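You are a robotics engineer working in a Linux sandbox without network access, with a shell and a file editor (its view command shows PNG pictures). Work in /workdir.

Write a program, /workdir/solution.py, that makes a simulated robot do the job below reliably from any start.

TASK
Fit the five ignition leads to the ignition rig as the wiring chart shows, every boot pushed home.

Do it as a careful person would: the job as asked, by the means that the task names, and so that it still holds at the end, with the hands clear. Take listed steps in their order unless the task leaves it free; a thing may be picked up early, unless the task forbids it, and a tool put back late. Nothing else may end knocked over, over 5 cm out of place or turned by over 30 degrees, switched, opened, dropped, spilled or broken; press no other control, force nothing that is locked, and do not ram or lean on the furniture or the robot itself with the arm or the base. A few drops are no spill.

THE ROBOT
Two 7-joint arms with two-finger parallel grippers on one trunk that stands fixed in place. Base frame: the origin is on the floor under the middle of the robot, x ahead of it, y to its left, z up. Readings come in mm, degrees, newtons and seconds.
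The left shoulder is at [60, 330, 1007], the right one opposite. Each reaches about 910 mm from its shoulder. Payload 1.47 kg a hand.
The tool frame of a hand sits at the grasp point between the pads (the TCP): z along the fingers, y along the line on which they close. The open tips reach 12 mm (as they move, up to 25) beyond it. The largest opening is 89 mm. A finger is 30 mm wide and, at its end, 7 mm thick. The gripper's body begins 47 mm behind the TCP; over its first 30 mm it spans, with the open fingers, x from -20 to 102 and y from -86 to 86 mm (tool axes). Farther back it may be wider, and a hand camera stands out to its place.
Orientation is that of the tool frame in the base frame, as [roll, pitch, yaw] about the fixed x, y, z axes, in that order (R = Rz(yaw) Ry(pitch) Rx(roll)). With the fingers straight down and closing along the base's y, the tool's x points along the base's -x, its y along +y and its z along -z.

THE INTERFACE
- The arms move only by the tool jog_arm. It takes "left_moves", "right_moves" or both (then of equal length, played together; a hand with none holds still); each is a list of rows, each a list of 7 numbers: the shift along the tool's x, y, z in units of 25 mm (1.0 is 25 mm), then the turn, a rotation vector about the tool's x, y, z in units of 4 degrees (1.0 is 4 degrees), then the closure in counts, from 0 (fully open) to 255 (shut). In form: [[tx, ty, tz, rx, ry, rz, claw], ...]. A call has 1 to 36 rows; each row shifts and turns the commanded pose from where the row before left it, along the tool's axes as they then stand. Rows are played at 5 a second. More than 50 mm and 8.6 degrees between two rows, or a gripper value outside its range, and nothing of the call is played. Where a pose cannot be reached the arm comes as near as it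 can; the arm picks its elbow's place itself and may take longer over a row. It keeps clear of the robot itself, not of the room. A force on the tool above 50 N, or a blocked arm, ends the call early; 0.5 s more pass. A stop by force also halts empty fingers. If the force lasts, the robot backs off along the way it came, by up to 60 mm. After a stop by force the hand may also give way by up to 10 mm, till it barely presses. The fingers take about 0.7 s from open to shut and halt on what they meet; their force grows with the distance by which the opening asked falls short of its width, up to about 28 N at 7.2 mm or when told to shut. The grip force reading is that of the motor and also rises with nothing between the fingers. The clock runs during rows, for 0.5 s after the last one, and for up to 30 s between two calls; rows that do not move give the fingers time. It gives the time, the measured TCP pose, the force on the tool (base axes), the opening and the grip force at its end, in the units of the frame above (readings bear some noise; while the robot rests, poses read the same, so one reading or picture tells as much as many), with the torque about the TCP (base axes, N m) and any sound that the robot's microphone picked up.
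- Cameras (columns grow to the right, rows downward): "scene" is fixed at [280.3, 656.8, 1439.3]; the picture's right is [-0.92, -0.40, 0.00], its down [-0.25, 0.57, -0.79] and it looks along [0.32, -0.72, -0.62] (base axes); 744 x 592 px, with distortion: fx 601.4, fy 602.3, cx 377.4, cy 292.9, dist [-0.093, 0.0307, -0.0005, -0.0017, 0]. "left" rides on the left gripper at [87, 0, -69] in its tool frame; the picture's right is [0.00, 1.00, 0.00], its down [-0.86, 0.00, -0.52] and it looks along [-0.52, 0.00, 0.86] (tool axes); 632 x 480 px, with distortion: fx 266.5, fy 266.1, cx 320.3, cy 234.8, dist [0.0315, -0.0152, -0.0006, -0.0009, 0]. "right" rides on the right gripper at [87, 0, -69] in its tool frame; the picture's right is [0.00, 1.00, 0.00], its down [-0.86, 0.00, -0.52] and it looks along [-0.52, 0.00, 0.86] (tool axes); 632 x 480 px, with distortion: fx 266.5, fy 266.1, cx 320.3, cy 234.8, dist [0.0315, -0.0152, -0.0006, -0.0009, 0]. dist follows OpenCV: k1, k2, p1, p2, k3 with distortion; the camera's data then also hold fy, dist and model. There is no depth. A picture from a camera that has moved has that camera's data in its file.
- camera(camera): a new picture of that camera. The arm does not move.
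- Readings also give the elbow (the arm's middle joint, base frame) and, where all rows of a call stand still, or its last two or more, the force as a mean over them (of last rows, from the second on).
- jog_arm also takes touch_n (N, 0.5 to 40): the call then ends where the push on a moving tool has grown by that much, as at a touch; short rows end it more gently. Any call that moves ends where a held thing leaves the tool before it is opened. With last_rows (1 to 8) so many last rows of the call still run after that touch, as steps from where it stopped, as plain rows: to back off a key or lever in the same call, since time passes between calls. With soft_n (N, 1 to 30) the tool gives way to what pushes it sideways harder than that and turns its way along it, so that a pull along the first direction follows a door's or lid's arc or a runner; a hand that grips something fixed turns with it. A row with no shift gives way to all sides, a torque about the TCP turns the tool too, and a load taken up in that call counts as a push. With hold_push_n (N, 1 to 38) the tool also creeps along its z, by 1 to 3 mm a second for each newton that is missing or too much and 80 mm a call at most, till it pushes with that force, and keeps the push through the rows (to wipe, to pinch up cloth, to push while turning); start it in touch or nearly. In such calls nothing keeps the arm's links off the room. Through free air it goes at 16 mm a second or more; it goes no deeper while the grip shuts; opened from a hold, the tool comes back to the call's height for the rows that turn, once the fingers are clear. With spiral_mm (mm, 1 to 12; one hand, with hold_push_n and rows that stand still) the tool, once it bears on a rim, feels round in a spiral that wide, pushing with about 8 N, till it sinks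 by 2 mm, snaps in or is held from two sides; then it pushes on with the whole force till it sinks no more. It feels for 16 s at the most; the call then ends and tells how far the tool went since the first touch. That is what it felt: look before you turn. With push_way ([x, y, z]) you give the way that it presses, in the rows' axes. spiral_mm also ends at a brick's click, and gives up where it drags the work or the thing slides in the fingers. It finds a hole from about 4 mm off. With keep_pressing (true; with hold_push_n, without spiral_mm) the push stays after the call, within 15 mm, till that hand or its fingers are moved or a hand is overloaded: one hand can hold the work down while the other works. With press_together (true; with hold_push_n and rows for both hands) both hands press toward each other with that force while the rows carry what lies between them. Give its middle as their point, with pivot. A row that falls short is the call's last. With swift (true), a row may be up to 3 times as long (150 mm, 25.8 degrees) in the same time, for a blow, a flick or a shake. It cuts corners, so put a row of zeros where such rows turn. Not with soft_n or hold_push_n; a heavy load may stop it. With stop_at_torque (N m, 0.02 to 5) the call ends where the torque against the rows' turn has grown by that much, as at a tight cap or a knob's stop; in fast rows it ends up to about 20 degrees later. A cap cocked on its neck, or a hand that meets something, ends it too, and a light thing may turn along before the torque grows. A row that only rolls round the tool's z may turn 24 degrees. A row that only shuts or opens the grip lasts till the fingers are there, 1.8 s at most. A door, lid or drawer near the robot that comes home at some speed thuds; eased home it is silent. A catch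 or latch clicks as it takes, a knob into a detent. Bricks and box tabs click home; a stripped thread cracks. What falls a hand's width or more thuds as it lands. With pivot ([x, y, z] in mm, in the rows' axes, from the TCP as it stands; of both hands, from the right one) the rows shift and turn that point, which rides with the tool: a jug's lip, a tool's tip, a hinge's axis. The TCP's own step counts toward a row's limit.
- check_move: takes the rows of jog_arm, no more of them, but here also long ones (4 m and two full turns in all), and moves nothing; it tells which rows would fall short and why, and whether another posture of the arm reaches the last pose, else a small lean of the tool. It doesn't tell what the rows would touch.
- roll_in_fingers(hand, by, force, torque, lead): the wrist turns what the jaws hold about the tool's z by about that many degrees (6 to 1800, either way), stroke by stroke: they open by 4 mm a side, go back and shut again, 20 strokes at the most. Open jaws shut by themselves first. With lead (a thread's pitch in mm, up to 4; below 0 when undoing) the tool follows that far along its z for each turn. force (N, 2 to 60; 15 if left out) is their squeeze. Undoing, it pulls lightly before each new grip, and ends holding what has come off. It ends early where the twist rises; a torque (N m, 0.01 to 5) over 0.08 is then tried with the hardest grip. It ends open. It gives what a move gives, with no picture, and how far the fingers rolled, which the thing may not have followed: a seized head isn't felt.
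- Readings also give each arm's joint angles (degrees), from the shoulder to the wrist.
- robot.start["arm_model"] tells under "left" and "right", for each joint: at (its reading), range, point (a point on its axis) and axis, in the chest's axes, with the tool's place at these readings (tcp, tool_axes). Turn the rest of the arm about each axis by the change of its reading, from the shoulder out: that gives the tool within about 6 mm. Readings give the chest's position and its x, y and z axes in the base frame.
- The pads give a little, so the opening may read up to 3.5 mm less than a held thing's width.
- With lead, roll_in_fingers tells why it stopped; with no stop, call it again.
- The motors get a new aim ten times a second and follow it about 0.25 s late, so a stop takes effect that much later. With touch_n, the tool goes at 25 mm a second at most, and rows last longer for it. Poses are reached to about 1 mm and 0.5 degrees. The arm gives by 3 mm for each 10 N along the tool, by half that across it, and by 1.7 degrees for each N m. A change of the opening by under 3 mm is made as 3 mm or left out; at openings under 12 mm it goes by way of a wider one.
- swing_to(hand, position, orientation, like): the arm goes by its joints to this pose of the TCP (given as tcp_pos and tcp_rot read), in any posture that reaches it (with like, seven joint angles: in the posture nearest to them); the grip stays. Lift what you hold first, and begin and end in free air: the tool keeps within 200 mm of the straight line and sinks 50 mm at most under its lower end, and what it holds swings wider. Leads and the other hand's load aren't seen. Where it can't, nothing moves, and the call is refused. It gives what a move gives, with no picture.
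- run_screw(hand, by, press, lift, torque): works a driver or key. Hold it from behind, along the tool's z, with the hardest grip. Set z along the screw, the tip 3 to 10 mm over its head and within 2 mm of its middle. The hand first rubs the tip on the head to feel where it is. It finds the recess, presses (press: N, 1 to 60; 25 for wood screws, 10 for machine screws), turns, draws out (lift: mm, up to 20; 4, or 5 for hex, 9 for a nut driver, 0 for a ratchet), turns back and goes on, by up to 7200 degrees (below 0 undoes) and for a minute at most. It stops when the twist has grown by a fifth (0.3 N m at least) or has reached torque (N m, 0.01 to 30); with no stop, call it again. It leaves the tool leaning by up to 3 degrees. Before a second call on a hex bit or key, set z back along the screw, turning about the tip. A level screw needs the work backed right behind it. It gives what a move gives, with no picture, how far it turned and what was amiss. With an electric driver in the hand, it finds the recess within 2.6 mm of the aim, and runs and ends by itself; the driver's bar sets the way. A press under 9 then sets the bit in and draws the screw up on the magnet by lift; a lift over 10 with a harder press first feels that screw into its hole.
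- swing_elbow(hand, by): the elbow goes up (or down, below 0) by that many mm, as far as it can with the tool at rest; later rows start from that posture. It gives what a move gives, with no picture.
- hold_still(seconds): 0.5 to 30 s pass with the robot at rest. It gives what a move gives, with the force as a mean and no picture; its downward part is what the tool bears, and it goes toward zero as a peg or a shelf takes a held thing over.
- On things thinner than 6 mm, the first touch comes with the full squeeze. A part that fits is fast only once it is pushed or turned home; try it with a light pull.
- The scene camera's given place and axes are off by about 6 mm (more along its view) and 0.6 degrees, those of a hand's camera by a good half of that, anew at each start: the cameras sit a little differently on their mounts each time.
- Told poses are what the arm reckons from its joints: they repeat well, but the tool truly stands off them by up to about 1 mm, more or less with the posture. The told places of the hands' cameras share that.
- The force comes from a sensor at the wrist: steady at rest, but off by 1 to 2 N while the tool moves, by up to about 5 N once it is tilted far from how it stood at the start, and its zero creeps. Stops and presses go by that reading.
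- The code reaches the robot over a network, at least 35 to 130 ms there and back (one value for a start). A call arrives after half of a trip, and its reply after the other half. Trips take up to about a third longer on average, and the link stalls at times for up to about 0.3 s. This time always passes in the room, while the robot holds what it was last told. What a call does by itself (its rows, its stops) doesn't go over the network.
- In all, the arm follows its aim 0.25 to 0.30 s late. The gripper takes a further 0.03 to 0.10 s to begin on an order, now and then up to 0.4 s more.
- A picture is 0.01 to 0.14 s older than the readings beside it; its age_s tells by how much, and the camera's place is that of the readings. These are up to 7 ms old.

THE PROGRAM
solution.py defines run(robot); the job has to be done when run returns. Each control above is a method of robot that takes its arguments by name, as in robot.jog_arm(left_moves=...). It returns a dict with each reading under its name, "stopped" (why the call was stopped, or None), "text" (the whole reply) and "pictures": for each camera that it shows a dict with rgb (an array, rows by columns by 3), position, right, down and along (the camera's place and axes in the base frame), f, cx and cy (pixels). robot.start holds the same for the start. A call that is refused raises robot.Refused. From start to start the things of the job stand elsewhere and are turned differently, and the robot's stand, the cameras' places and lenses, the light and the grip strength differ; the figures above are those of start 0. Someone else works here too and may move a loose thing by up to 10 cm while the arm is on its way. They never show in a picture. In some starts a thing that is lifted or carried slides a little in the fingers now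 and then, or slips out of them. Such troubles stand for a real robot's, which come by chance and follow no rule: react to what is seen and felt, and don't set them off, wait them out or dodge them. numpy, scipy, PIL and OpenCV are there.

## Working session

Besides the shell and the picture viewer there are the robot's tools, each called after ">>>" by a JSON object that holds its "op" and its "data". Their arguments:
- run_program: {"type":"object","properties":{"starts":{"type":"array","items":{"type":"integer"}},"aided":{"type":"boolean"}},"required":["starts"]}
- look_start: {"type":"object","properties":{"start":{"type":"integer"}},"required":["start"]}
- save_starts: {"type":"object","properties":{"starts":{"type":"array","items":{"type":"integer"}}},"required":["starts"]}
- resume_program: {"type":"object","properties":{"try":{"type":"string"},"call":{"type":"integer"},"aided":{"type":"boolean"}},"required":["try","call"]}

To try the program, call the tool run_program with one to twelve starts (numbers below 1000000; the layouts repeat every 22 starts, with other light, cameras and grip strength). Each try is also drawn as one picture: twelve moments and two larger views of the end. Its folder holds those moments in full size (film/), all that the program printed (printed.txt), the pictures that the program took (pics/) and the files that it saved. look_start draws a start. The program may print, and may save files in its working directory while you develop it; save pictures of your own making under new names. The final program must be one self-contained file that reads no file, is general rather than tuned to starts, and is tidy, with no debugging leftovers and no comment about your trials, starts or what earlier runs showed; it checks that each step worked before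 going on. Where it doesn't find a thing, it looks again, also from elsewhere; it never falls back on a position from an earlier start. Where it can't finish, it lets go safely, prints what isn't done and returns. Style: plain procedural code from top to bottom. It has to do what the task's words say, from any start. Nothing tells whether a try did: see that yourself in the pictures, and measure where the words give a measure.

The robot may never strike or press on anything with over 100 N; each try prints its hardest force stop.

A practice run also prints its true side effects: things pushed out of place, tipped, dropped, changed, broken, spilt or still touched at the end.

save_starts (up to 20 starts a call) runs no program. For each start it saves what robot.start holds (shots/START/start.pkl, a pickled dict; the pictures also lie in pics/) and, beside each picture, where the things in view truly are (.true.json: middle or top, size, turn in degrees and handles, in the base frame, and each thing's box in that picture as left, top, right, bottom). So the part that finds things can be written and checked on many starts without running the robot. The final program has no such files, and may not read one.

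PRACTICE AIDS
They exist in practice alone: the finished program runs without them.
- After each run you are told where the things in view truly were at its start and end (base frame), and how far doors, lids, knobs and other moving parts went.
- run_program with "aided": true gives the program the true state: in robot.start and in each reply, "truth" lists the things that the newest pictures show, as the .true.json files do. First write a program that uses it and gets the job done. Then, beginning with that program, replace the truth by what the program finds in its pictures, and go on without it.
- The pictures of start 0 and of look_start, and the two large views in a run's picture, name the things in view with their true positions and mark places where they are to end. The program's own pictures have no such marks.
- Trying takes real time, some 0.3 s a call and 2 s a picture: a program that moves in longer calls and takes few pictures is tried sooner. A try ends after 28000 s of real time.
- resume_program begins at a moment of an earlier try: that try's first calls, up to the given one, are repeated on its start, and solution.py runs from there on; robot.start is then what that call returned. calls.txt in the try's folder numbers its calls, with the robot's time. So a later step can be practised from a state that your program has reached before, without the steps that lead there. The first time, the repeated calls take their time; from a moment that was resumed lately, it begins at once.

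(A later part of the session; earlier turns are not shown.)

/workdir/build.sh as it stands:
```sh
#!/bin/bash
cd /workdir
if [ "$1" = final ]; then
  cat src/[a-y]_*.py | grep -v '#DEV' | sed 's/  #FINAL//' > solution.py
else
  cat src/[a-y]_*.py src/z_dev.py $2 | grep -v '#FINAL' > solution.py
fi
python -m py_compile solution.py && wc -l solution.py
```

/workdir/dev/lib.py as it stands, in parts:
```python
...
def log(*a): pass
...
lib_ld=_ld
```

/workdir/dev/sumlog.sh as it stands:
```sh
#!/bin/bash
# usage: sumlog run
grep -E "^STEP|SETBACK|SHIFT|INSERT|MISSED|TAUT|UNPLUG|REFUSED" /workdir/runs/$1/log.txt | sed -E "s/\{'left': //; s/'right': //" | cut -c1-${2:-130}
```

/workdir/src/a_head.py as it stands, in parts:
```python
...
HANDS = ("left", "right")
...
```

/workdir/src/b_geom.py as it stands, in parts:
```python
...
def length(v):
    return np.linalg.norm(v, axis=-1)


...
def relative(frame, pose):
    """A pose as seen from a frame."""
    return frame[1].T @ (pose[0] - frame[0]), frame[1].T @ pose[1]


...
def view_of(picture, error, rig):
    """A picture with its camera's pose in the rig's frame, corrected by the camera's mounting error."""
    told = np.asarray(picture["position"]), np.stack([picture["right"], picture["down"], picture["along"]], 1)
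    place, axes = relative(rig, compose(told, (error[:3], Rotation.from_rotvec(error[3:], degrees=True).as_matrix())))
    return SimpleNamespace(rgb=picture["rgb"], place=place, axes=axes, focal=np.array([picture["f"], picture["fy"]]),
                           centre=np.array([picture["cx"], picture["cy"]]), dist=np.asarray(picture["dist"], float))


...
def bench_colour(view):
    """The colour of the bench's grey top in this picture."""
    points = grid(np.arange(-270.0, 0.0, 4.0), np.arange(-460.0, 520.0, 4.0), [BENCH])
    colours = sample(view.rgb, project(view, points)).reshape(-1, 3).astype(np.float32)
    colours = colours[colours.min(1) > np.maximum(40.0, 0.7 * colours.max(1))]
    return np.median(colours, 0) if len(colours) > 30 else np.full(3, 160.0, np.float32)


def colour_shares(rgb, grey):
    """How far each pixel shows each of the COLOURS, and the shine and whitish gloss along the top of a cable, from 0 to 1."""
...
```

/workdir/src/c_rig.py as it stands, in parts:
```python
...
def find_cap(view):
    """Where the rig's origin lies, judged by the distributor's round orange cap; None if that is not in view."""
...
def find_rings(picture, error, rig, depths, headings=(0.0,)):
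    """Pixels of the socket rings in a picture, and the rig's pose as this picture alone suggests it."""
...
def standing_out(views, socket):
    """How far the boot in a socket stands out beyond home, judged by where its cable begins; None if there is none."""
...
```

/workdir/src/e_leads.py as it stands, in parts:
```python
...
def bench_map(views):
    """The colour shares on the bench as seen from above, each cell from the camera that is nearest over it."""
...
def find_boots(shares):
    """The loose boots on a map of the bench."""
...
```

```bash
cd /workdir/dev && cat > t54.py <<'E'
from lib import *
import lib,re
rng=np.random.default_rng(1)
def params(): return np.exp(rng.uniform(-0.09,0.09,3))*np.exp(rng.uniform(-0.3,0.2)),rng.uniform(0.2,0.7),rng.uniform(0,3)
def spoilt(s,p):
    if p is None: return s['picture'],s['view']
    im=cv2.GaussianBlur(s['picture']['rgb'].astype(np.float32)*p[0],(0,0),p[1])+rng.normal(0,p[2],s['picture']['rgb'].shape)
    pic=dict(s['picture'],rgb=np.clip(im,0,255).astype(np.uint8))
    v=view_of(pic,s['error'],s['rig']); v.shares=colour_shares(v.rgb,bench_colour(v)); return pic,v
for d in sorted(glob.glob('/workdir/runs/0*')):
    n=int(os.path.basename(d)[:3])
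    if n not in (16,17,18,19,20,24,28,31): continue
    pics=[(int(m[1]),m[2],m[3]) for m in (re.search(r" pic (\d+) (\w+) \['(\w+)'",l) for l in open(d+'/log.txt')) if m]
    ld=lambda i:lib_ld(d+'/snap%03d.pkl'%i)
    out=[os.path.basename(d)]
    sv=[i for i,h,t in pics if t=='survey']
    first=[ld(i) for i in sv[:4]]; last=[ld(i) for i in sv[-4:]]
    out.append([bench_colour(s['view']).astype(int).tolist() for s in first[1::2]])
    for k in range(3):
        P={h:(params() if k else None) for h in HANDS}
        s=ld(1); cap=find_cap(spoilt(s,P['right'])[1])
        true=relative(s['rig'],first[0]['rig'])[0]
        rings=[len(find_rings(spoilt(s,P[s['cam']])[0],s['error'],s['rig'],[0.0])[0]) for s in (ld(i) for i,h,t in pics if t=='calibrate')]
        boots=find_boots(bench_map([spoilt(s,P[s['cam']])[1] for s in first]))
        vs=[spoilt(s,P[s['cam']])[1] for s in last]
        outs=[standing_out(vs,so) for so in last[0]['seated']]
        out.append('| cap %s rings %s boots %d %.2f out %s'%('NONE' if cap is None else int(length(cap-true)),''.join(map(str,rings)),len(boots),min(b.score for b in boots),
              'NONE' if None in outs else max(outs,default=0)))
    print(*out,flush=True)
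E
timeout 570 python t54.py
```

```text
016_start66 [[186, 172, 165], [182, 172, 170]] | cap 7 rings 5657524444 boots 10 0.84 out 0.25 | cap 7 rings 4656524444 boots 10 0.81 out 0.25 | cap 7 rings 4656524444 boots 10 0.82 out 0.25
016_start67 [[195, 188, 180], [157, 155, 154]] | cap 2 rings 4644444444 boots 10 0.87 out 0.0 | cap 4 rings 4642344444 boots 10 0.83 out 0.0 | cap 4 rings 3644444444 boots 10 0.86 out 0.0
016_start68 [[192, 186, 179], [169, 162, 155]] | cap 7 rings 5644644444 boots 10 0.86 out 0.25 | cap 7 rings 4644544444 boots 10 0.82 out 0.0 | cap 7 rings 5644644444 boots 10 0.83 out 0.25
016_start69 [[168, 154, 142], [186, 177, 167]] | cap 4 rings 5667544443 boots 10 0.89 out 1.25 | cap 4 rings 5655544443 boots 10 0.88 out 1.25 | cap 4 rings 5667544443 boots 10 0.88 out 1.25
016_start70 [[193, 183, 180], [186, 173, 165]] | cap 5 rings 5657544444 boots 10 0.90 out 1.25 | cap 5 rings 5656544444 boots 10 0.83 out 1.0 | cap 5 rings 5657544444 boots 10 0.90 out 1.25
016_start71 [[196, 185, 175], [181, 171, 161]] | cap 3 rings 1632154444444 boots 10 0.84 out 1.25 | cap 3 rings 1632154444444 boots 10 0.84 out 1.25 | cap 3 rings 1631154344444 boots 10 0.83 out 1.25
016_start72 [[163, 151, 147], [169, 157, 152]] | cap 5 rings 4655544444 boots 10 0.85 out NONE | cap 5 rings 4654444444 boots 10 0.83 out NONE | cap 5 rings 4654444444 boots 10 0.84 out NONE
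016_start73 [[151, 141, 136], [149, 137, 130]] | cap 9 rings 4656624444 boots 10 0.88 out 1.5 | cap 9 rings 3644624444 boots 10 0.87 out 1.5 | cap 9 rings 4656624444 boots 10 0.85 out 1.5
016_start74 [[196, 183, 173], [198, 187, 178]] | cap 8 rings 5654534444 boots 10 0.89 out 0.5 | cap 8 rings 5654634444 boots 10 0.86 out 0.5 | cap 8 rings 5653334444 boots 10 0.88 out 0.5
016_start75 [[154, 153, 150], [126, 121, 118]] | cap 6 rings 5666524444 boots 10 0.90 out 1.0 | cap 6 rings 5656524444 boots 10 0.90 out 1.0 | cap 6 rings 4654424444 boots 10 0.86 out 1.0
016_start76 [[158, 144, 138], [161, 154, 148]] | cap 6 rings 5644514444 boots 10 0.89 out 0.0 | cap 6 rings 5644514443 boots 10 0.88 out 0.0 | cap 6 rings 4642314443 boots 10 0.84 out -0.25
016_start77 [[168, 159, 150], [180, 168, 156]] | cap 8 rings 56531544444 boots 10 0.88 out 1.25 | cap 9 rings 56531544444 boots 10 0.87 out 1.25 | cap 9 rings 36530544444 boots 10 0.87 out 1.25
017_start78 [[181, 164, 149], [159, 151, 140]] | cap 13 rings 5656735444 boots 10 0.92 out 1.5 | cap 13 rings 5656735444 boots 10 0.92 out 1.5 | cap 13 rings 5656735444 boots 10 0.89 out 1.5
017_start83 [[169, 153, 144], [186, 170, 161]] | cap 5 rings 4544644444 boots 9 0.85 out 1.5 | cap 5 rings 4544544444 boots 9 0.81 out 1.25 | cap 5 rings 4544644444 boots 9 0.84 out 1.5
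018_start105 [[137, 136, 138], [173, 167, 165]] | cap 6 rings 3544544444 boots 9 0.88 out 1.25 | cap 6 rings 3544544444 boots 9 0.87 out 1.25 | cap 6 rings 3544444444 boots 9 0.85 out 1.25
018_start79 [[193, 191, 191], [178, 167, 162]] | cap 3 rings 4654444444 boots 10 0.85 out 0.0 | cap 3 rings 4654444434 boots 10 0.81 out 0.0 | cap 3 rings 4654444434 boots 10 0.81 out 0.0
018_start80 [[183, 171, 165], [185, 175, 170]] | cap 4 rings 3655444444 boots 10 0.88 out 1.25 | cap 4 rings 3655444444 boots 10 0.86 out 1.5 | cap 4 rings 3655444444 boots 10 0.85 out 1.25
018_start81 [[169, 161, 158], [174, 173, 176]] | cap 4 rings 5656644444 boots 10 0.90 out 1.0 | cap 4 rings 5656644444 boots 10 0.90 out 1.0 | cap 4 rings 5656644444 boots 10 0.88 out 1.0
019_start82 [[157, 146, 139], [190, 178, 170]] | cap 2 rings 3634444444 boots 10 0.86 out 0.25 | cap 4 rings 3634444444 boots 10 0.85 out 0.25 | cap 2 rings 3634344444 boots 10 0.86 out 0.25
019_start84 [[194, 192, 185], [164, 159, 153]] | cap 4 rings 3654644444 boots 10 0.68 out 0.75 | cap 4 rings 3653644444 boots 10 0.68 out 0.75 | cap 4 rings 3654644444 boots 10 0.69 out 0.75
020_start106 [[159, 152, 146], [152, 150, 148]] | cap 6 rings 4656644444 boots 10 0.70 out 0.0 | cap 6 rings 4656644444 boots 10 0.71 out 0.0 | cap 6 rings 4656644444 boots 10 0.71 out 0.0
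020_start85 [[165, 147, 136], [173, 164, 156]] | cap 4 rings 5656644444 boots 10 0.91 out 0.75 | cap 1 rings 5656644444 boots 10 0.92 out 0.75 | cap 1 rings 4644544444 boots 10 0.86 out 1.0
020_start86 [[177, 165, 153], [156, 147, 141]] | cap 2 rings 5657744444 boots 10 0.85 out 2.75 | cap 2 rings 5657744444 boots 10 0.85 out 2.75 | cap 2 rings 5657644444 boots 10 0.85 out 2.75
020_start87 [[164, 158, 146], [170, 168, 160]] | cap 5 rings 3653444444 boots 10 0.83 out 1.25 | cap 5 rings 3653444444 boots 10 0.82 out 1.25 | cap 5 rings 3631144444 boots 10 0.83 out 1.25
020_start93 [[174, 167, 166], [174, 169, 172]] | cap 10 rings 5646724454 boots 10 0.86 out 1.25 | cap 10 rings 5644524454 boots 10 0.83 out 1.25 | cap 10 rings 5646724454 boots 10 0.85 out 1.25
020_start94 [[191, 176, 164], [168, 158, 150]] | cap 4 rings 5655634444 boots 10 0.85 out 0.75 | cap 4 rings 5654634444 boots 10 0.85 out 0.75 | cap 4 rings 5655634444 boots 10 0.84 out 0.75
024_start90 [[187, 168, 159], [171, 155, 146]] | cap 2 rings 5635724444 boots 10 0.83 out 2.25 | cap 2 rings 4634524444 boots 10 0.78 out 2.0 | cap 2 rings 4634424444 boots 10 0.81 out 2.25
024_start91 [[187, 172, 162], [188, 179, 168]] | cap 3 rings 36531544444 boots 10 0.86 out 1.0 | cap 3 rings 36521544444 boots 10 0.84 out 0.75 | cap 3 rings 36531544444 boots 10 0.85 out 1.0
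024_start95 [[220, 193, 176], [159, 153, 153]] | cap 7 rings 4667624444 boots 10 0.90 out 1.25 | cap 9 rings 4667624444 boots 10 0.89 out 1.25 | cap 7 rings 3645624444 boots 10 0.83 out 1.25
028_start110 [[177, 180, 177], [175, 168, 162]] | cap 11 rings 26544524444 boots 10 0.83 out 1.25 | cap 11 rings 26444524444 boots 10 0.83 out 1.25 | cap 11 rings 26544524444 boots 10 0.84 out 1.25
028_start111 [[145, 150, 153], [170, 175, 177]] | cap 5 rings 4633424444 boots 10 0.83 out 1.0 | cap 5 rings 4633424444 boots 10 0.83 out 1.0 | cap 5 rings 4633424444 boots 10 0.83 out 1.0
028_start112 [[171, 164, 153], [166, 151, 137]] | cap 2 rings 5655644444 boots 10 0.88 out 0.75 | cap 2 rings 4655644444 boots 10 0.87 out 0.75 | cap 4 rings 4645644444 boots 10 0.86 out 0.5
028_start113 [[180, 178, 180], [178, 171, 172]] | cap 4 rings 5654334444 boots 10 0.84 out 0.5 | cap 4 rings 3652134444 boots 10 0.81 out 0.5 | cap 4 rings 3652134444 boots 10 0.80 out 0.5
028_start114 [[167, 161, 154], [147, 138, 132]] | cap 7 rings 4656414444 boots 10 0.91 out 1.0 | cap 7 rings 4655314444 boots 10 0.89 out 1.0 | cap 7 rings 4656314444 boots 10 0.90 out 1.0
028_start115 [[173, 169, 167], [173, 167, 166]] | cap 5 rings 5645444455 boots 10 0.80 out 1.5 | cap 5 rings 4644444455 boots 10 0.81 out 1.5 | cap 5 rings 3643344455 boots 10 0.78 out 2.0
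031_start116 [[169, 172, 175], [144, 144, 145]] | cap 4 rings 4654444444 boots 10 0.80 out 0.75 | cap 4 rings 4654344444 boots 10 0.79 out 0.5 | cap 4 rings 3654344444 boots 10 0.79 out 0.75
031_start117 [[183, 174, 169], [195, 181, 171]] | cap 3 rings 065245734444 boots 10 0.89 out 1.0 | cap 3 rings 065125734444 boots 10 0.88 out 1.0 | cap 3 rings 065125634444 boots 10 0.88 out 1.0
031_start118 [[166, 156, 152], [168, 166, 169]] | cap 7 rings 5654634434 boots 10 0.84 out 1.0 | cap 7 rings 5654534434 boots 10 0.82 out 0.75 | cap 7 rings 5653534434 boots 10 0.85 out 1.0
031_start119 [[184, 182, 179], [184, 177, 174]] | cap 6 rings 4655544444 boots 10 0.92 out 0.75 | cap 6 rings 4644544444 boots 10 0.90 out 0.75 | cap 6 rings 4645544444 boots 10 0.90 out 0.75Traceback (most recent call last):
  File "/workdir/dev/t54.py", line 22, in <module>
    true=relative(s['rig'],first[0]['rig'])[0]
                           ~~~~~^^^
IndexError: list index out of range
```

```bash
cd /workdir && ./build.sh dev && rm -rf src_v6 && cp -r src src_v6 && sed -i 's/UNPLUG|REFUSED/UNPLUG|REFUSED|HOIST|LAYOUT|EARLY|FETCH|REPUSH/' dev/sumlog.sh && for r in 137 116; do dev/sumlog.sh 031_start$r | grep -v INSERT; done
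```

```text
1559 solution.py
STEP red 4 C 0 t 62.7
   SHIFT 11.8 left red 9.0 [-158.   486.   -50.2] -> [-170.   400.   -59.2] 110 -9
STEP red 4 C 0 t 117.2
   TAUT 463.2 470.9 True
STEP red 3 B 0 t 226.6
   TAUT 458.9 471.0 True
STEP red 2 D 0 t 334.4
   SHIFT 2.0 right blue 8.0 [ -86.  -220.   -51.2] -> [-210.  -450.   -59.2] -110 19
STEP red 2 D 0 t 392.0
   TAUT 462.5 470.0 True
SETBACK the lead slipped out of the right hand
   LAYOUT left red 0.0 [-86.2 273.4  40.4] [-175.   -85.   -59.2]
STEP red 2 D 0 t 554.7
   TAUT 462.2 471.6 True
STEP red 1 A 0 t 659.5
   TAUT 463.0 471.1 True
STEP blue middle coil 0 t 761.6
STEP blue middle coil 1 t 831.8
STEP red 4 C 0 t 68.3
   SHIFT 3.2 right red 8.0 [-132.  -162.   -51.2] -> [-100.  -220.   -59.2] -80 -11
STEP red 4 C 0 t 119.5
   TAUT 461.0 470.7 True
STEP red 3 B 0 t 229.1
   SHIFT 6.8 right blue 8.0 [ -32.  -162.   -51.2] -> [-210.  -440.   -59.2] -110 50
STEP red 3 B 0 t 295.1
   TAUT 458.9 469.3 True
STEP red 2 D 0 t 397.7
   TAUT 446.5 481.2 False
SETBACK two boots turned out not to belong to one lead
STEP red 2 D 0 t 467.1
   SHIFT 2.2 left red 3.5 [-72.8 269.8 -55.7] -> [-198.1  275.3  -59.2] 102 57
STEP red 2 D 0 t 518.7
   TAUT 437.7 465.5 True
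STEP red 1 A 0 t 632.2
   TAUT 459.8 469.7 True
STEP blue middle coil 0 t 742.7
STEP blue middle coil 1 t 815.8
```

>>> {"op": "run_program", "data": {"starts": [142,121,122,123,124,125]}}

```text
start 142: the program ran to its end; ended at 724 s after 426 calls; force stops 0; side effects: none; picture: runs/032_start142/film.png
truly, at the start (base frame, mm): plug lead middle [421.0, 149.0, 744.0]; long boot middle [417.0, 423.0, 748.0], turned 0.0 degrees; short boot middle [418.0, -115.0, 747.0], turned 0.0 degrees; plug lead middle [503.0, 2.0, 744.0]; long boot middle [477.0, 275.0, 748.0], turned 5.0 degrees; short boot middle [540.0, -260.0, 747.0], turned 10.0 degrees; plug lead middle [558.0, 66.0, 746.0]; long boot middle [603.0, 329.0, 748.0], turned 0.0 degrees; short boot middle [420.0, -149.0, 748.0], turned -55.0 degrees; plug lead middle [583.0, -14.0, 746.0]; long boot middle [538.0, 256.0, 748.0], turned 7.0 degrees; short boot middle [626.0, -274.0, 747.0], turned 10.0 degrees; coil lead middle [617.0, 18.0, 748.0]; short boot middle [640.0, 185.0, 747.0], turned 178.0 degrees; short boot middle [574.0, -144.0, 748.0], turned -20.0 degrees
truly, at the end (base frame, mm): plug lead middle [520.0, 40.0, 770.0]; long boot middle [656.0, 130.0, 798.0], turned -89.0 degrees; short boot middle [660.0, -46.0, 798.0], turned 94.0 degrees; plug lead middle [528.0, 175.0, 778.0]; long boot middle [657.0, 310.0, 798.0], turned -88.0 degrees; short boot middle [660.0, 45.0, 797.0], turned 94.0 degrees; plug lead middle [544.0, 86.0, 768.0]; long boot middle [657.0, 250.0, 798.0], turned -86.0 degrees; short boot middle [660.0, -75.0, 797.0], turned 93.0 degrees; plug lead middle [519.0, 98.0, 772.0]; long boot middle [656.0, 190.0, 798.0], turned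 -89.0 degrees; short boot middle [659.0, 15.0, 798.0], turned 94.0 degrees; coil lead middle [570.0, -84.0, 796.0]; short boot middle [660.0, -15.0, 798.0], turned 92.0 degrees; short boot middle [660.0, -155.0, 798.0], turned -85.0 degrees; box of valve collets middle [580.0, -520.0, 756.0], turned -90.0 degrees
All five leads are fitted.

start 121: the program ran to its end; ended at 718 s after 430 calls; force stops 0; side effects: none; picture: runs/032_start121/film.png
truly, at the start (base frame, mm): plug lead middle [472.0, 15.0, 744.0]; long boot middle [465.0, 288.0, 748.0], turned 1.0 degrees; short boot middle [474.0, -249.0, 747.0], turned 1.0 degrees; plug lead middle [583.0, 107.0, 746.0]; long boot middle [634.0, 375.0, 748.0], turned -11.0 degrees; short boot middle [503.0, -144.0, 748.0], turned -30.0 degrees; plug lead middle [548.0, 40.0, 744.0]; long boot middle [548.0, 314.0, 748.0], turned -1.0 degrees; short boot middle [557.0, -224.0, 747.0], turned 5.0 degrees; plug lead middle [607.0, -72.0, 744.0]; long boot middle [636.0, 200.0, 748.0], turned -7.0 degrees; short boot middle [574.0, -334.0, 747.0], turned -7.0 degrees; coil lead middle [666.0, -54.0, 744.0]; short boot middle [650.0, 114.0, 747.0], turned 5.0 degrees; short boot middle [679.0, -222.0, 747.0], turned 5.0 degrees
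truly, at the end (base frame, mm): plug lead middle [577.0, 74.0, 780.0]; long boot middle [707.0, 210.0, 798.0], turned -87.0 degrees; short boot middle [710.0, -55.0, 798.0], turned 93.0 degrees; plug lead middle [590.0, -12.0, 780.0]; long boot middle [707.0, 150.0, 798.0], turned -88.0 degrees; short boot middle [710.0, -175.0, 798.0], turned 85.0 degrees; plug lead middle [569.0, -1.0, 773.0]; long boot middle [706.0, 90.0, 798.0], turned -89.0 degrees; short boot middle [709.0, -85.0, 798.0], turned 90.0 degrees; plug lead middle [570.0, -59.0, 769.0]; long boot middle [706.0, 30.0, 798.0], turned -89.0 degrees; short boot middle [709.0, -146.0, 798.0], turned 94.0 degrees; coil lead middle [621.0, -186.0, 793.0]; short boot middle [709.0, -115.0, 798.0], turned -89.0 degrees; short boot middle [710.0, -255.0, 798.0], turned 92.0 degrees; box of valve collets middle [630.0, -620.0, 756.0], turned -90.0 degrees
Trying again, as the lead slipped out of the right hand.
All five leads are fitted.

start 122: the program ran to its end; ended at 690 s after 445 calls; force stops 0; side effects: none; picture: runs/032_start122/film.png
truly, at the start (base frame, mm): plug lead middle [448.0, 185.0, 746.0]; long boot middle [435.0, 459.0, 748.0], turned 0.0 degrees; short boot middle [493.0, -73.0, 754.0], turned 19.0 degrees; plug lead middle [449.0, 97.0, 744.0]; long boot middle [470.0, 370.0, 748.0], turned -4.0 degrees; short boot middle [425.0, -166.0, 747.0], turned -3.0 degrees; plug lead middle [501.0, 51.0, 744.0]; long boot middle [522.0, 324.0, 748.0], turned -5.0 degrees; short boot middle [476.0, -212.0, 747.0], turned -5.0 degrees; plug lead middle [625.0, 52.0, 744.0]; long boot middle [603.0, 325.0, 748.0], turned 4.0 degrees; short boot middle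 [641.0, -211.0, 747.0], turned 4.0 degrees; coil lead middle [581.0, -36.0, 744.0]; short boot middle [593.0, 132.0, 747.0], turned -5.0 degrees; short boot middle [565.0, -203.0, 747.0], turned -5.0 degrees
truly, at the end (base frame, mm): plug lead middle [520.0, 149.0, 771.0]; long boot middle [657.0, 240.0, 798.0], turned -88.0 degrees; short boot middle [660.0, 65.0, 798.0], turned 92.0 degrees; plug lead middle [528.0, 224.0, 780.0]; long boot middle [657.0, 360.0, 797.0], turned -87.0 degrees; short boot middle [660.0, 95.0, 798.0], turned 94.0 degrees; plug lead middle [540.0, 137.0, 782.0]; long boot middle [657.0, 300.0, 798.0], turned -89.0 degrees; short boot middle [660.0, -25.0, 798.0], turned 91.0 degrees; plug lead middle [522.0, 98.0, 769.0]; long boot middle [656.0, 180.0, 798.0], turned -89.0 degrees; short boot middle [660.0, 5.0, 798.0], turned 95.0 degrees; coil lead middle [571.0, -35.0, 793.0]; short boot middle [660.0, 35.0, 798.0], turned -90.0 degrees; short boot middle [660.0, -105.0, 798.0], turned -92.0 degrees; box of valve collets middle [580.0, -470.0, 756.0], turned -90.0 degrees
All five leads are fitted.

start 123: the program ran to its end; ended at 716 s after 445 calls; force stops 0; side effects: none; picture: runs/032_start123/film.png
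truly, at the start (base frame, mm): plug lead middle [340.0, 14.0, 744.0]; long boot middle [326.0, 288.0, 748.0], turned 3.0 degrees; short boot middle [349.0, -249.0, 747.0], turned 5.0 degrees; plug lead middle [371.0, 109.0, 744.0]; long boot middle [375.0, 383.0, 748.0], turned -3.0 degrees; short boot middle [386.0, -153.0, 747.0], turned 9.0 degrees; plug lead middle [537.0, 222.0, 746.0]; long boot middle [568.0, 493.0, 748.0], turned -3.0 degrees; short boot middle [478.0, -35.0, 748.0], turned -19.0 degrees; plug lead middle [476.0, 55.0, 744.0]; long boot middle [509.0, 327.0, 748.0], turned -7.0 degrees; short boot middle [439.0, -206.0, 747.0], turned -7.0 degrees; coil lead middle [537.0, 67.0, 745.0]; short boot middle [466.0, 216.0, 749.0], turned 29.0 degrees; short boot middle [562.0, -98.0, 747.0], turned 1.0 degrees
truly, at the end (base frame, mm): plug lead middle [428.0, 224.0, 781.0]; long boot middle [557.0, 360.0, 798.0], turned -89.0 degrees; short boot middle [560.0, 95.0, 798.0], turned 93.0 degrees; plug lead middle [439.0, 140.0, 781.0]; long boot middle [557.0, 300.0, 798.0], turned -88.0 degrees; short boot middle [560.0, -25.0, 798.0], turned 91.0 degrees; plug lead middle [429.0, 106.0, 771.0]; long boot middle [557.0, 180.0, 798.0], turned -90.0 degrees; short boot middle [560.0, 4.0, 798.0], turned 100.0 degrees; plug lead middle [419.0, 151.0, 770.0]; long boot middle [556.0, 240.0, 798.0], turned -89.0 degrees; short boot middle [560.0, 65.0, 798.0], turned 91.0 degrees; coil lead middle [470.0, -34.0, 795.0]; short boot middle [559.0, 35.0, 798.0], turned -90.0 degrees; short boot middle [560.0, -105.0, 798.0], turned -91.0 degrees; box of valve collets middle [480.0, -470.0, 756.0], turned -90.0 degrees
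All five leads are fitted.

start 124: the program ran to its end; ended at 771 s after 468 calls; force stops 0; side effects: none; picture: runs/032_start124/film.png
truly, at the start (base frame, mm): plug lead middle [421.0, 110.0, 744.0]; long boot middle [412.0, 384.0, 748.0], turned 1.0 degrees; short boot middle [424.0, -154.0, 747.0], turned 1.0 degrees; plug lead middle [564.0, 47.0, 748.0]; long boot middle [587.0, 321.0, 748.0], turned -5.0 degrees; short boot middle [527.0, -214.0, 748.0], turned 171.0 degrees; plug lead middle [556.0, 236.0, 745.0]; long boot middle [484.0, 499.0, 748.0], turned 9.0 degrees; short boot middle [644.0, -12.0, 748.0], turned 13.0 degrees; plug lead middle [530.0, 157.0, 746.0]; long boot middle [562.0, 429.0, 749.0], turned -12.0 degrees; short boot middle [508.0, -105.0, 747.0], turned -1.0 degrees; coil lead middle [619.0, 62.0, 744.0]; short boot middle [620.0, 231.0, 747.0], turned 0.0 degrees; short boot middle [610.0, -106.0, 747.0], turned -3.0 degrees
truly, at the end (base frame, mm): plug lead middle [527.0, 225.0, 780.0]; long boot middle [657.0, 360.0, 797.0], turned -87.0 degrees; short boot middle [660.0, 95.0, 798.0], turned 95.0 degrees; plug lead middle [520.0, 153.0, 771.0]; long boot middle [657.0, 240.0, 798.0], turned 91.0 degrees; short boot middle [660.0, 65.0, 798.0], turned -89.0 degrees; plug lead middle [520.0, 94.0, 773.0]; long boot middle [656.0, 180.0, 798.0], turned -90.0 degrees; short boot middle [660.0, 4.0, 798.0], turned 93.0 degrees; plug lead middle [540.0, 137.0, 782.0]; long boot middle [656.0, 300.0, 798.0], turned -88.0 degrees; short boot middle [660.0, -25.0, 798.0], turned 89.0 degrees; coil lead middle [571.0, -36.0, 793.0]; short boot middle [660.0, 35.0, 798.0], turned -89.0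 degrees; short boot middle [660.0, -105.0, 798.0], turned 91.0 degrees; box of valve collets middle [580.0, -470.0, 756.0], turned -90.0 degrees
Trying again, as a finger came down on something.
All five leads are fitted.

start 125: the program ran to its end; ended at 696 s after 434 calls; force stops 0; side effects: none; picture: runs/032_start125/film.png
truly, at the start (base frame, mm): plug lead middle [389.0, 36.0, 746.0]; long boot middle [362.0, 309.0, 748.0], turned 3.0 degrees; short boot middle [441.0, -222.0, 753.0], turned 21.0 degrees; plug lead middle [405.0, -32.0, 744.0]; long boot middle [426.0, 241.0, 748.0], turned -5.0 degrees; short boot middle [367.0, -293.0, 747.0], turned -11.0 degrees; plug lead middle [485.0, -54.0, 748.0]; long boot middle [541.0, 214.0, 749.0], turned -17.0 degrees; short boot middle [427.0, -311.0, 747.0], turned 166.0 degrees; plug lead middle [493.0, 16.0, 745.0]; long boot middle [500.0, 289.0, 749.0], turned -2.0 degrees; short boot middle [499.0, -246.0, 748.0], turned 8.0 degrees; coil lead middle [551.0, -94.0, 744.0]; short boot middle [558.0, 74.0, 747.0], turned -3.0 degrees; short boot middle [540.0, -262.0, 747.0], turned -3.0 degrees
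truly, at the end (base frame, mm): plug lead middle [470.0, -8.0, 768.0]; long boot middle [607.0, 80.0, 798.0], turned -89.0 degrees; short boot middle [610.0, -95.0, 798.0], turned 96.0 degrees; plug lead middle [477.0, 126.0, 779.0]; long boot middle [607.0, 260.0, 798.0], turned -87.0 degrees; short boot middle [610.0, -5.0, 798.0], turned 93.0 degrees; plug lead middle [480.0, 58.0, 774.0]; long boot middle [606.0, 140.0, 798.0], turned -91.0 degrees; short boot middle [610.0, -35.0, 798.0], turned -92.0 degrees; plug lead middle [487.0, 38.0, 780.0]; long boot middle [607.0, 200.0, 798.0], turned -88.0 degrees; short boot middle [610.0, -124.0, 798.0], turned 90.0 degrees; coil lead middle [521.0, -135.0, 793.0]; short boot middle [610.0, -65.0, 798.0], turned -89.0 degrees; short boot middle [609.0, -205.0, 798.0], turned 90.0 degrees; box of valve collets middle [530.0, -570.0, 756.0], turned -90.0 degrees
All five leads are fitted.
```

```bash
cd /workdir; ls; ls runs | tail -20; cat build.sh; wc -l src/*; ls runs/032_start142
```

```text
__pycache__
build.sh
dev
old
pics
runs
shots
solution.py
src
src_v1
src_v2
src_v2b
src_v3
src_v4
src_v5
src_v6
start0
v
028_start110
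028_start111
028_start112
028_start113
028_start114
028_start115
029_start115
030_start115
031_start116
031_start117
031_start118
031_start119
031_start120
031_start137
032_start121
032_start122
032_start123
032_start124
032_start125
032_start142
#!/bin/bash
cd /workdir
if [ "$1" = final ]; then
  cat src/[a-y]_*.py | grep -v '#DEV' | sed 's/  #FINAL//' > solution.py
else
  cat src/[a-y]_*.py src/z_dev.py $2 | grep -v '#FINAL' > solution.py
fi
python -m py_compile solution.py && wc -l solution.py
   71 src/a_head.py
  125 src/b_geom.py
   90 src/c_rig.py
   36 src/d_chart.py
  223 src/e_leads.py
  114 src/f_move.py
   66 src/g_setup.py
  217 src/h_plan.py
  338 src/i_hands.py
  208 src/j_run.py
   71 src/z_dev.py
 1559 total
calls.txt
film
film.png
log.txt
pics
printed.txt
snap001.pkl
snap002.pkl
snap003.pkl
snap004.pkl
snap005.pkl
snap006.pkl
snap007.pkl
snap008.pkl
snap009.pkl
snap010.pkl
snap011.pkl
snap012.pkl
snap013.pkl
snap014.pkl
snap015.pkl
snap016.pkl
snap017.pkl
snap018.pkl
snap019.pkl
snap020.pkl
snap021.pkl
snap022.pkl
snap023.pkl
snap024.pkl
snap025.pkl
snap026.pkl
snap027.pkl
snap028.pkl
snap029.pkl
snap030.pkl
snap031.pkl
snap032.pkl
snap033.pkl
snap034.pkl
snap035.pkl
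snap036.pkl
snap037.pkl
snap038.pkl
snap039.pkl
snap040.pkl
snap041.pkl
snap042.pkl
snap043.pkl
snap044.pkl
snap045.pkl
snap046.pkl
snap047.pkl
snap048.pkl
snap049.pkl
snap050.pkl
snap051.pkl
snap052.pkl
snap053.pkl
snap054.pkl
snap055.pkl
snap056.pkl
snap057.pkl
snap058.pkl
snap059.pkl
snap060.pkl
snap061.pkl
snap062.pkl
snap063.pkl
snap064.pkl
snap065.pkl
snap066.pkl
snap067.pkl
snap068.pkl
snap069.pkl
snap070.pkl
snap071.pkl
snap072.pkl
snap073.pkl
snap074.pkl
snap075.pkl
snap076.pkl
snap077.pkl
snap078.pkl
solution.py
```

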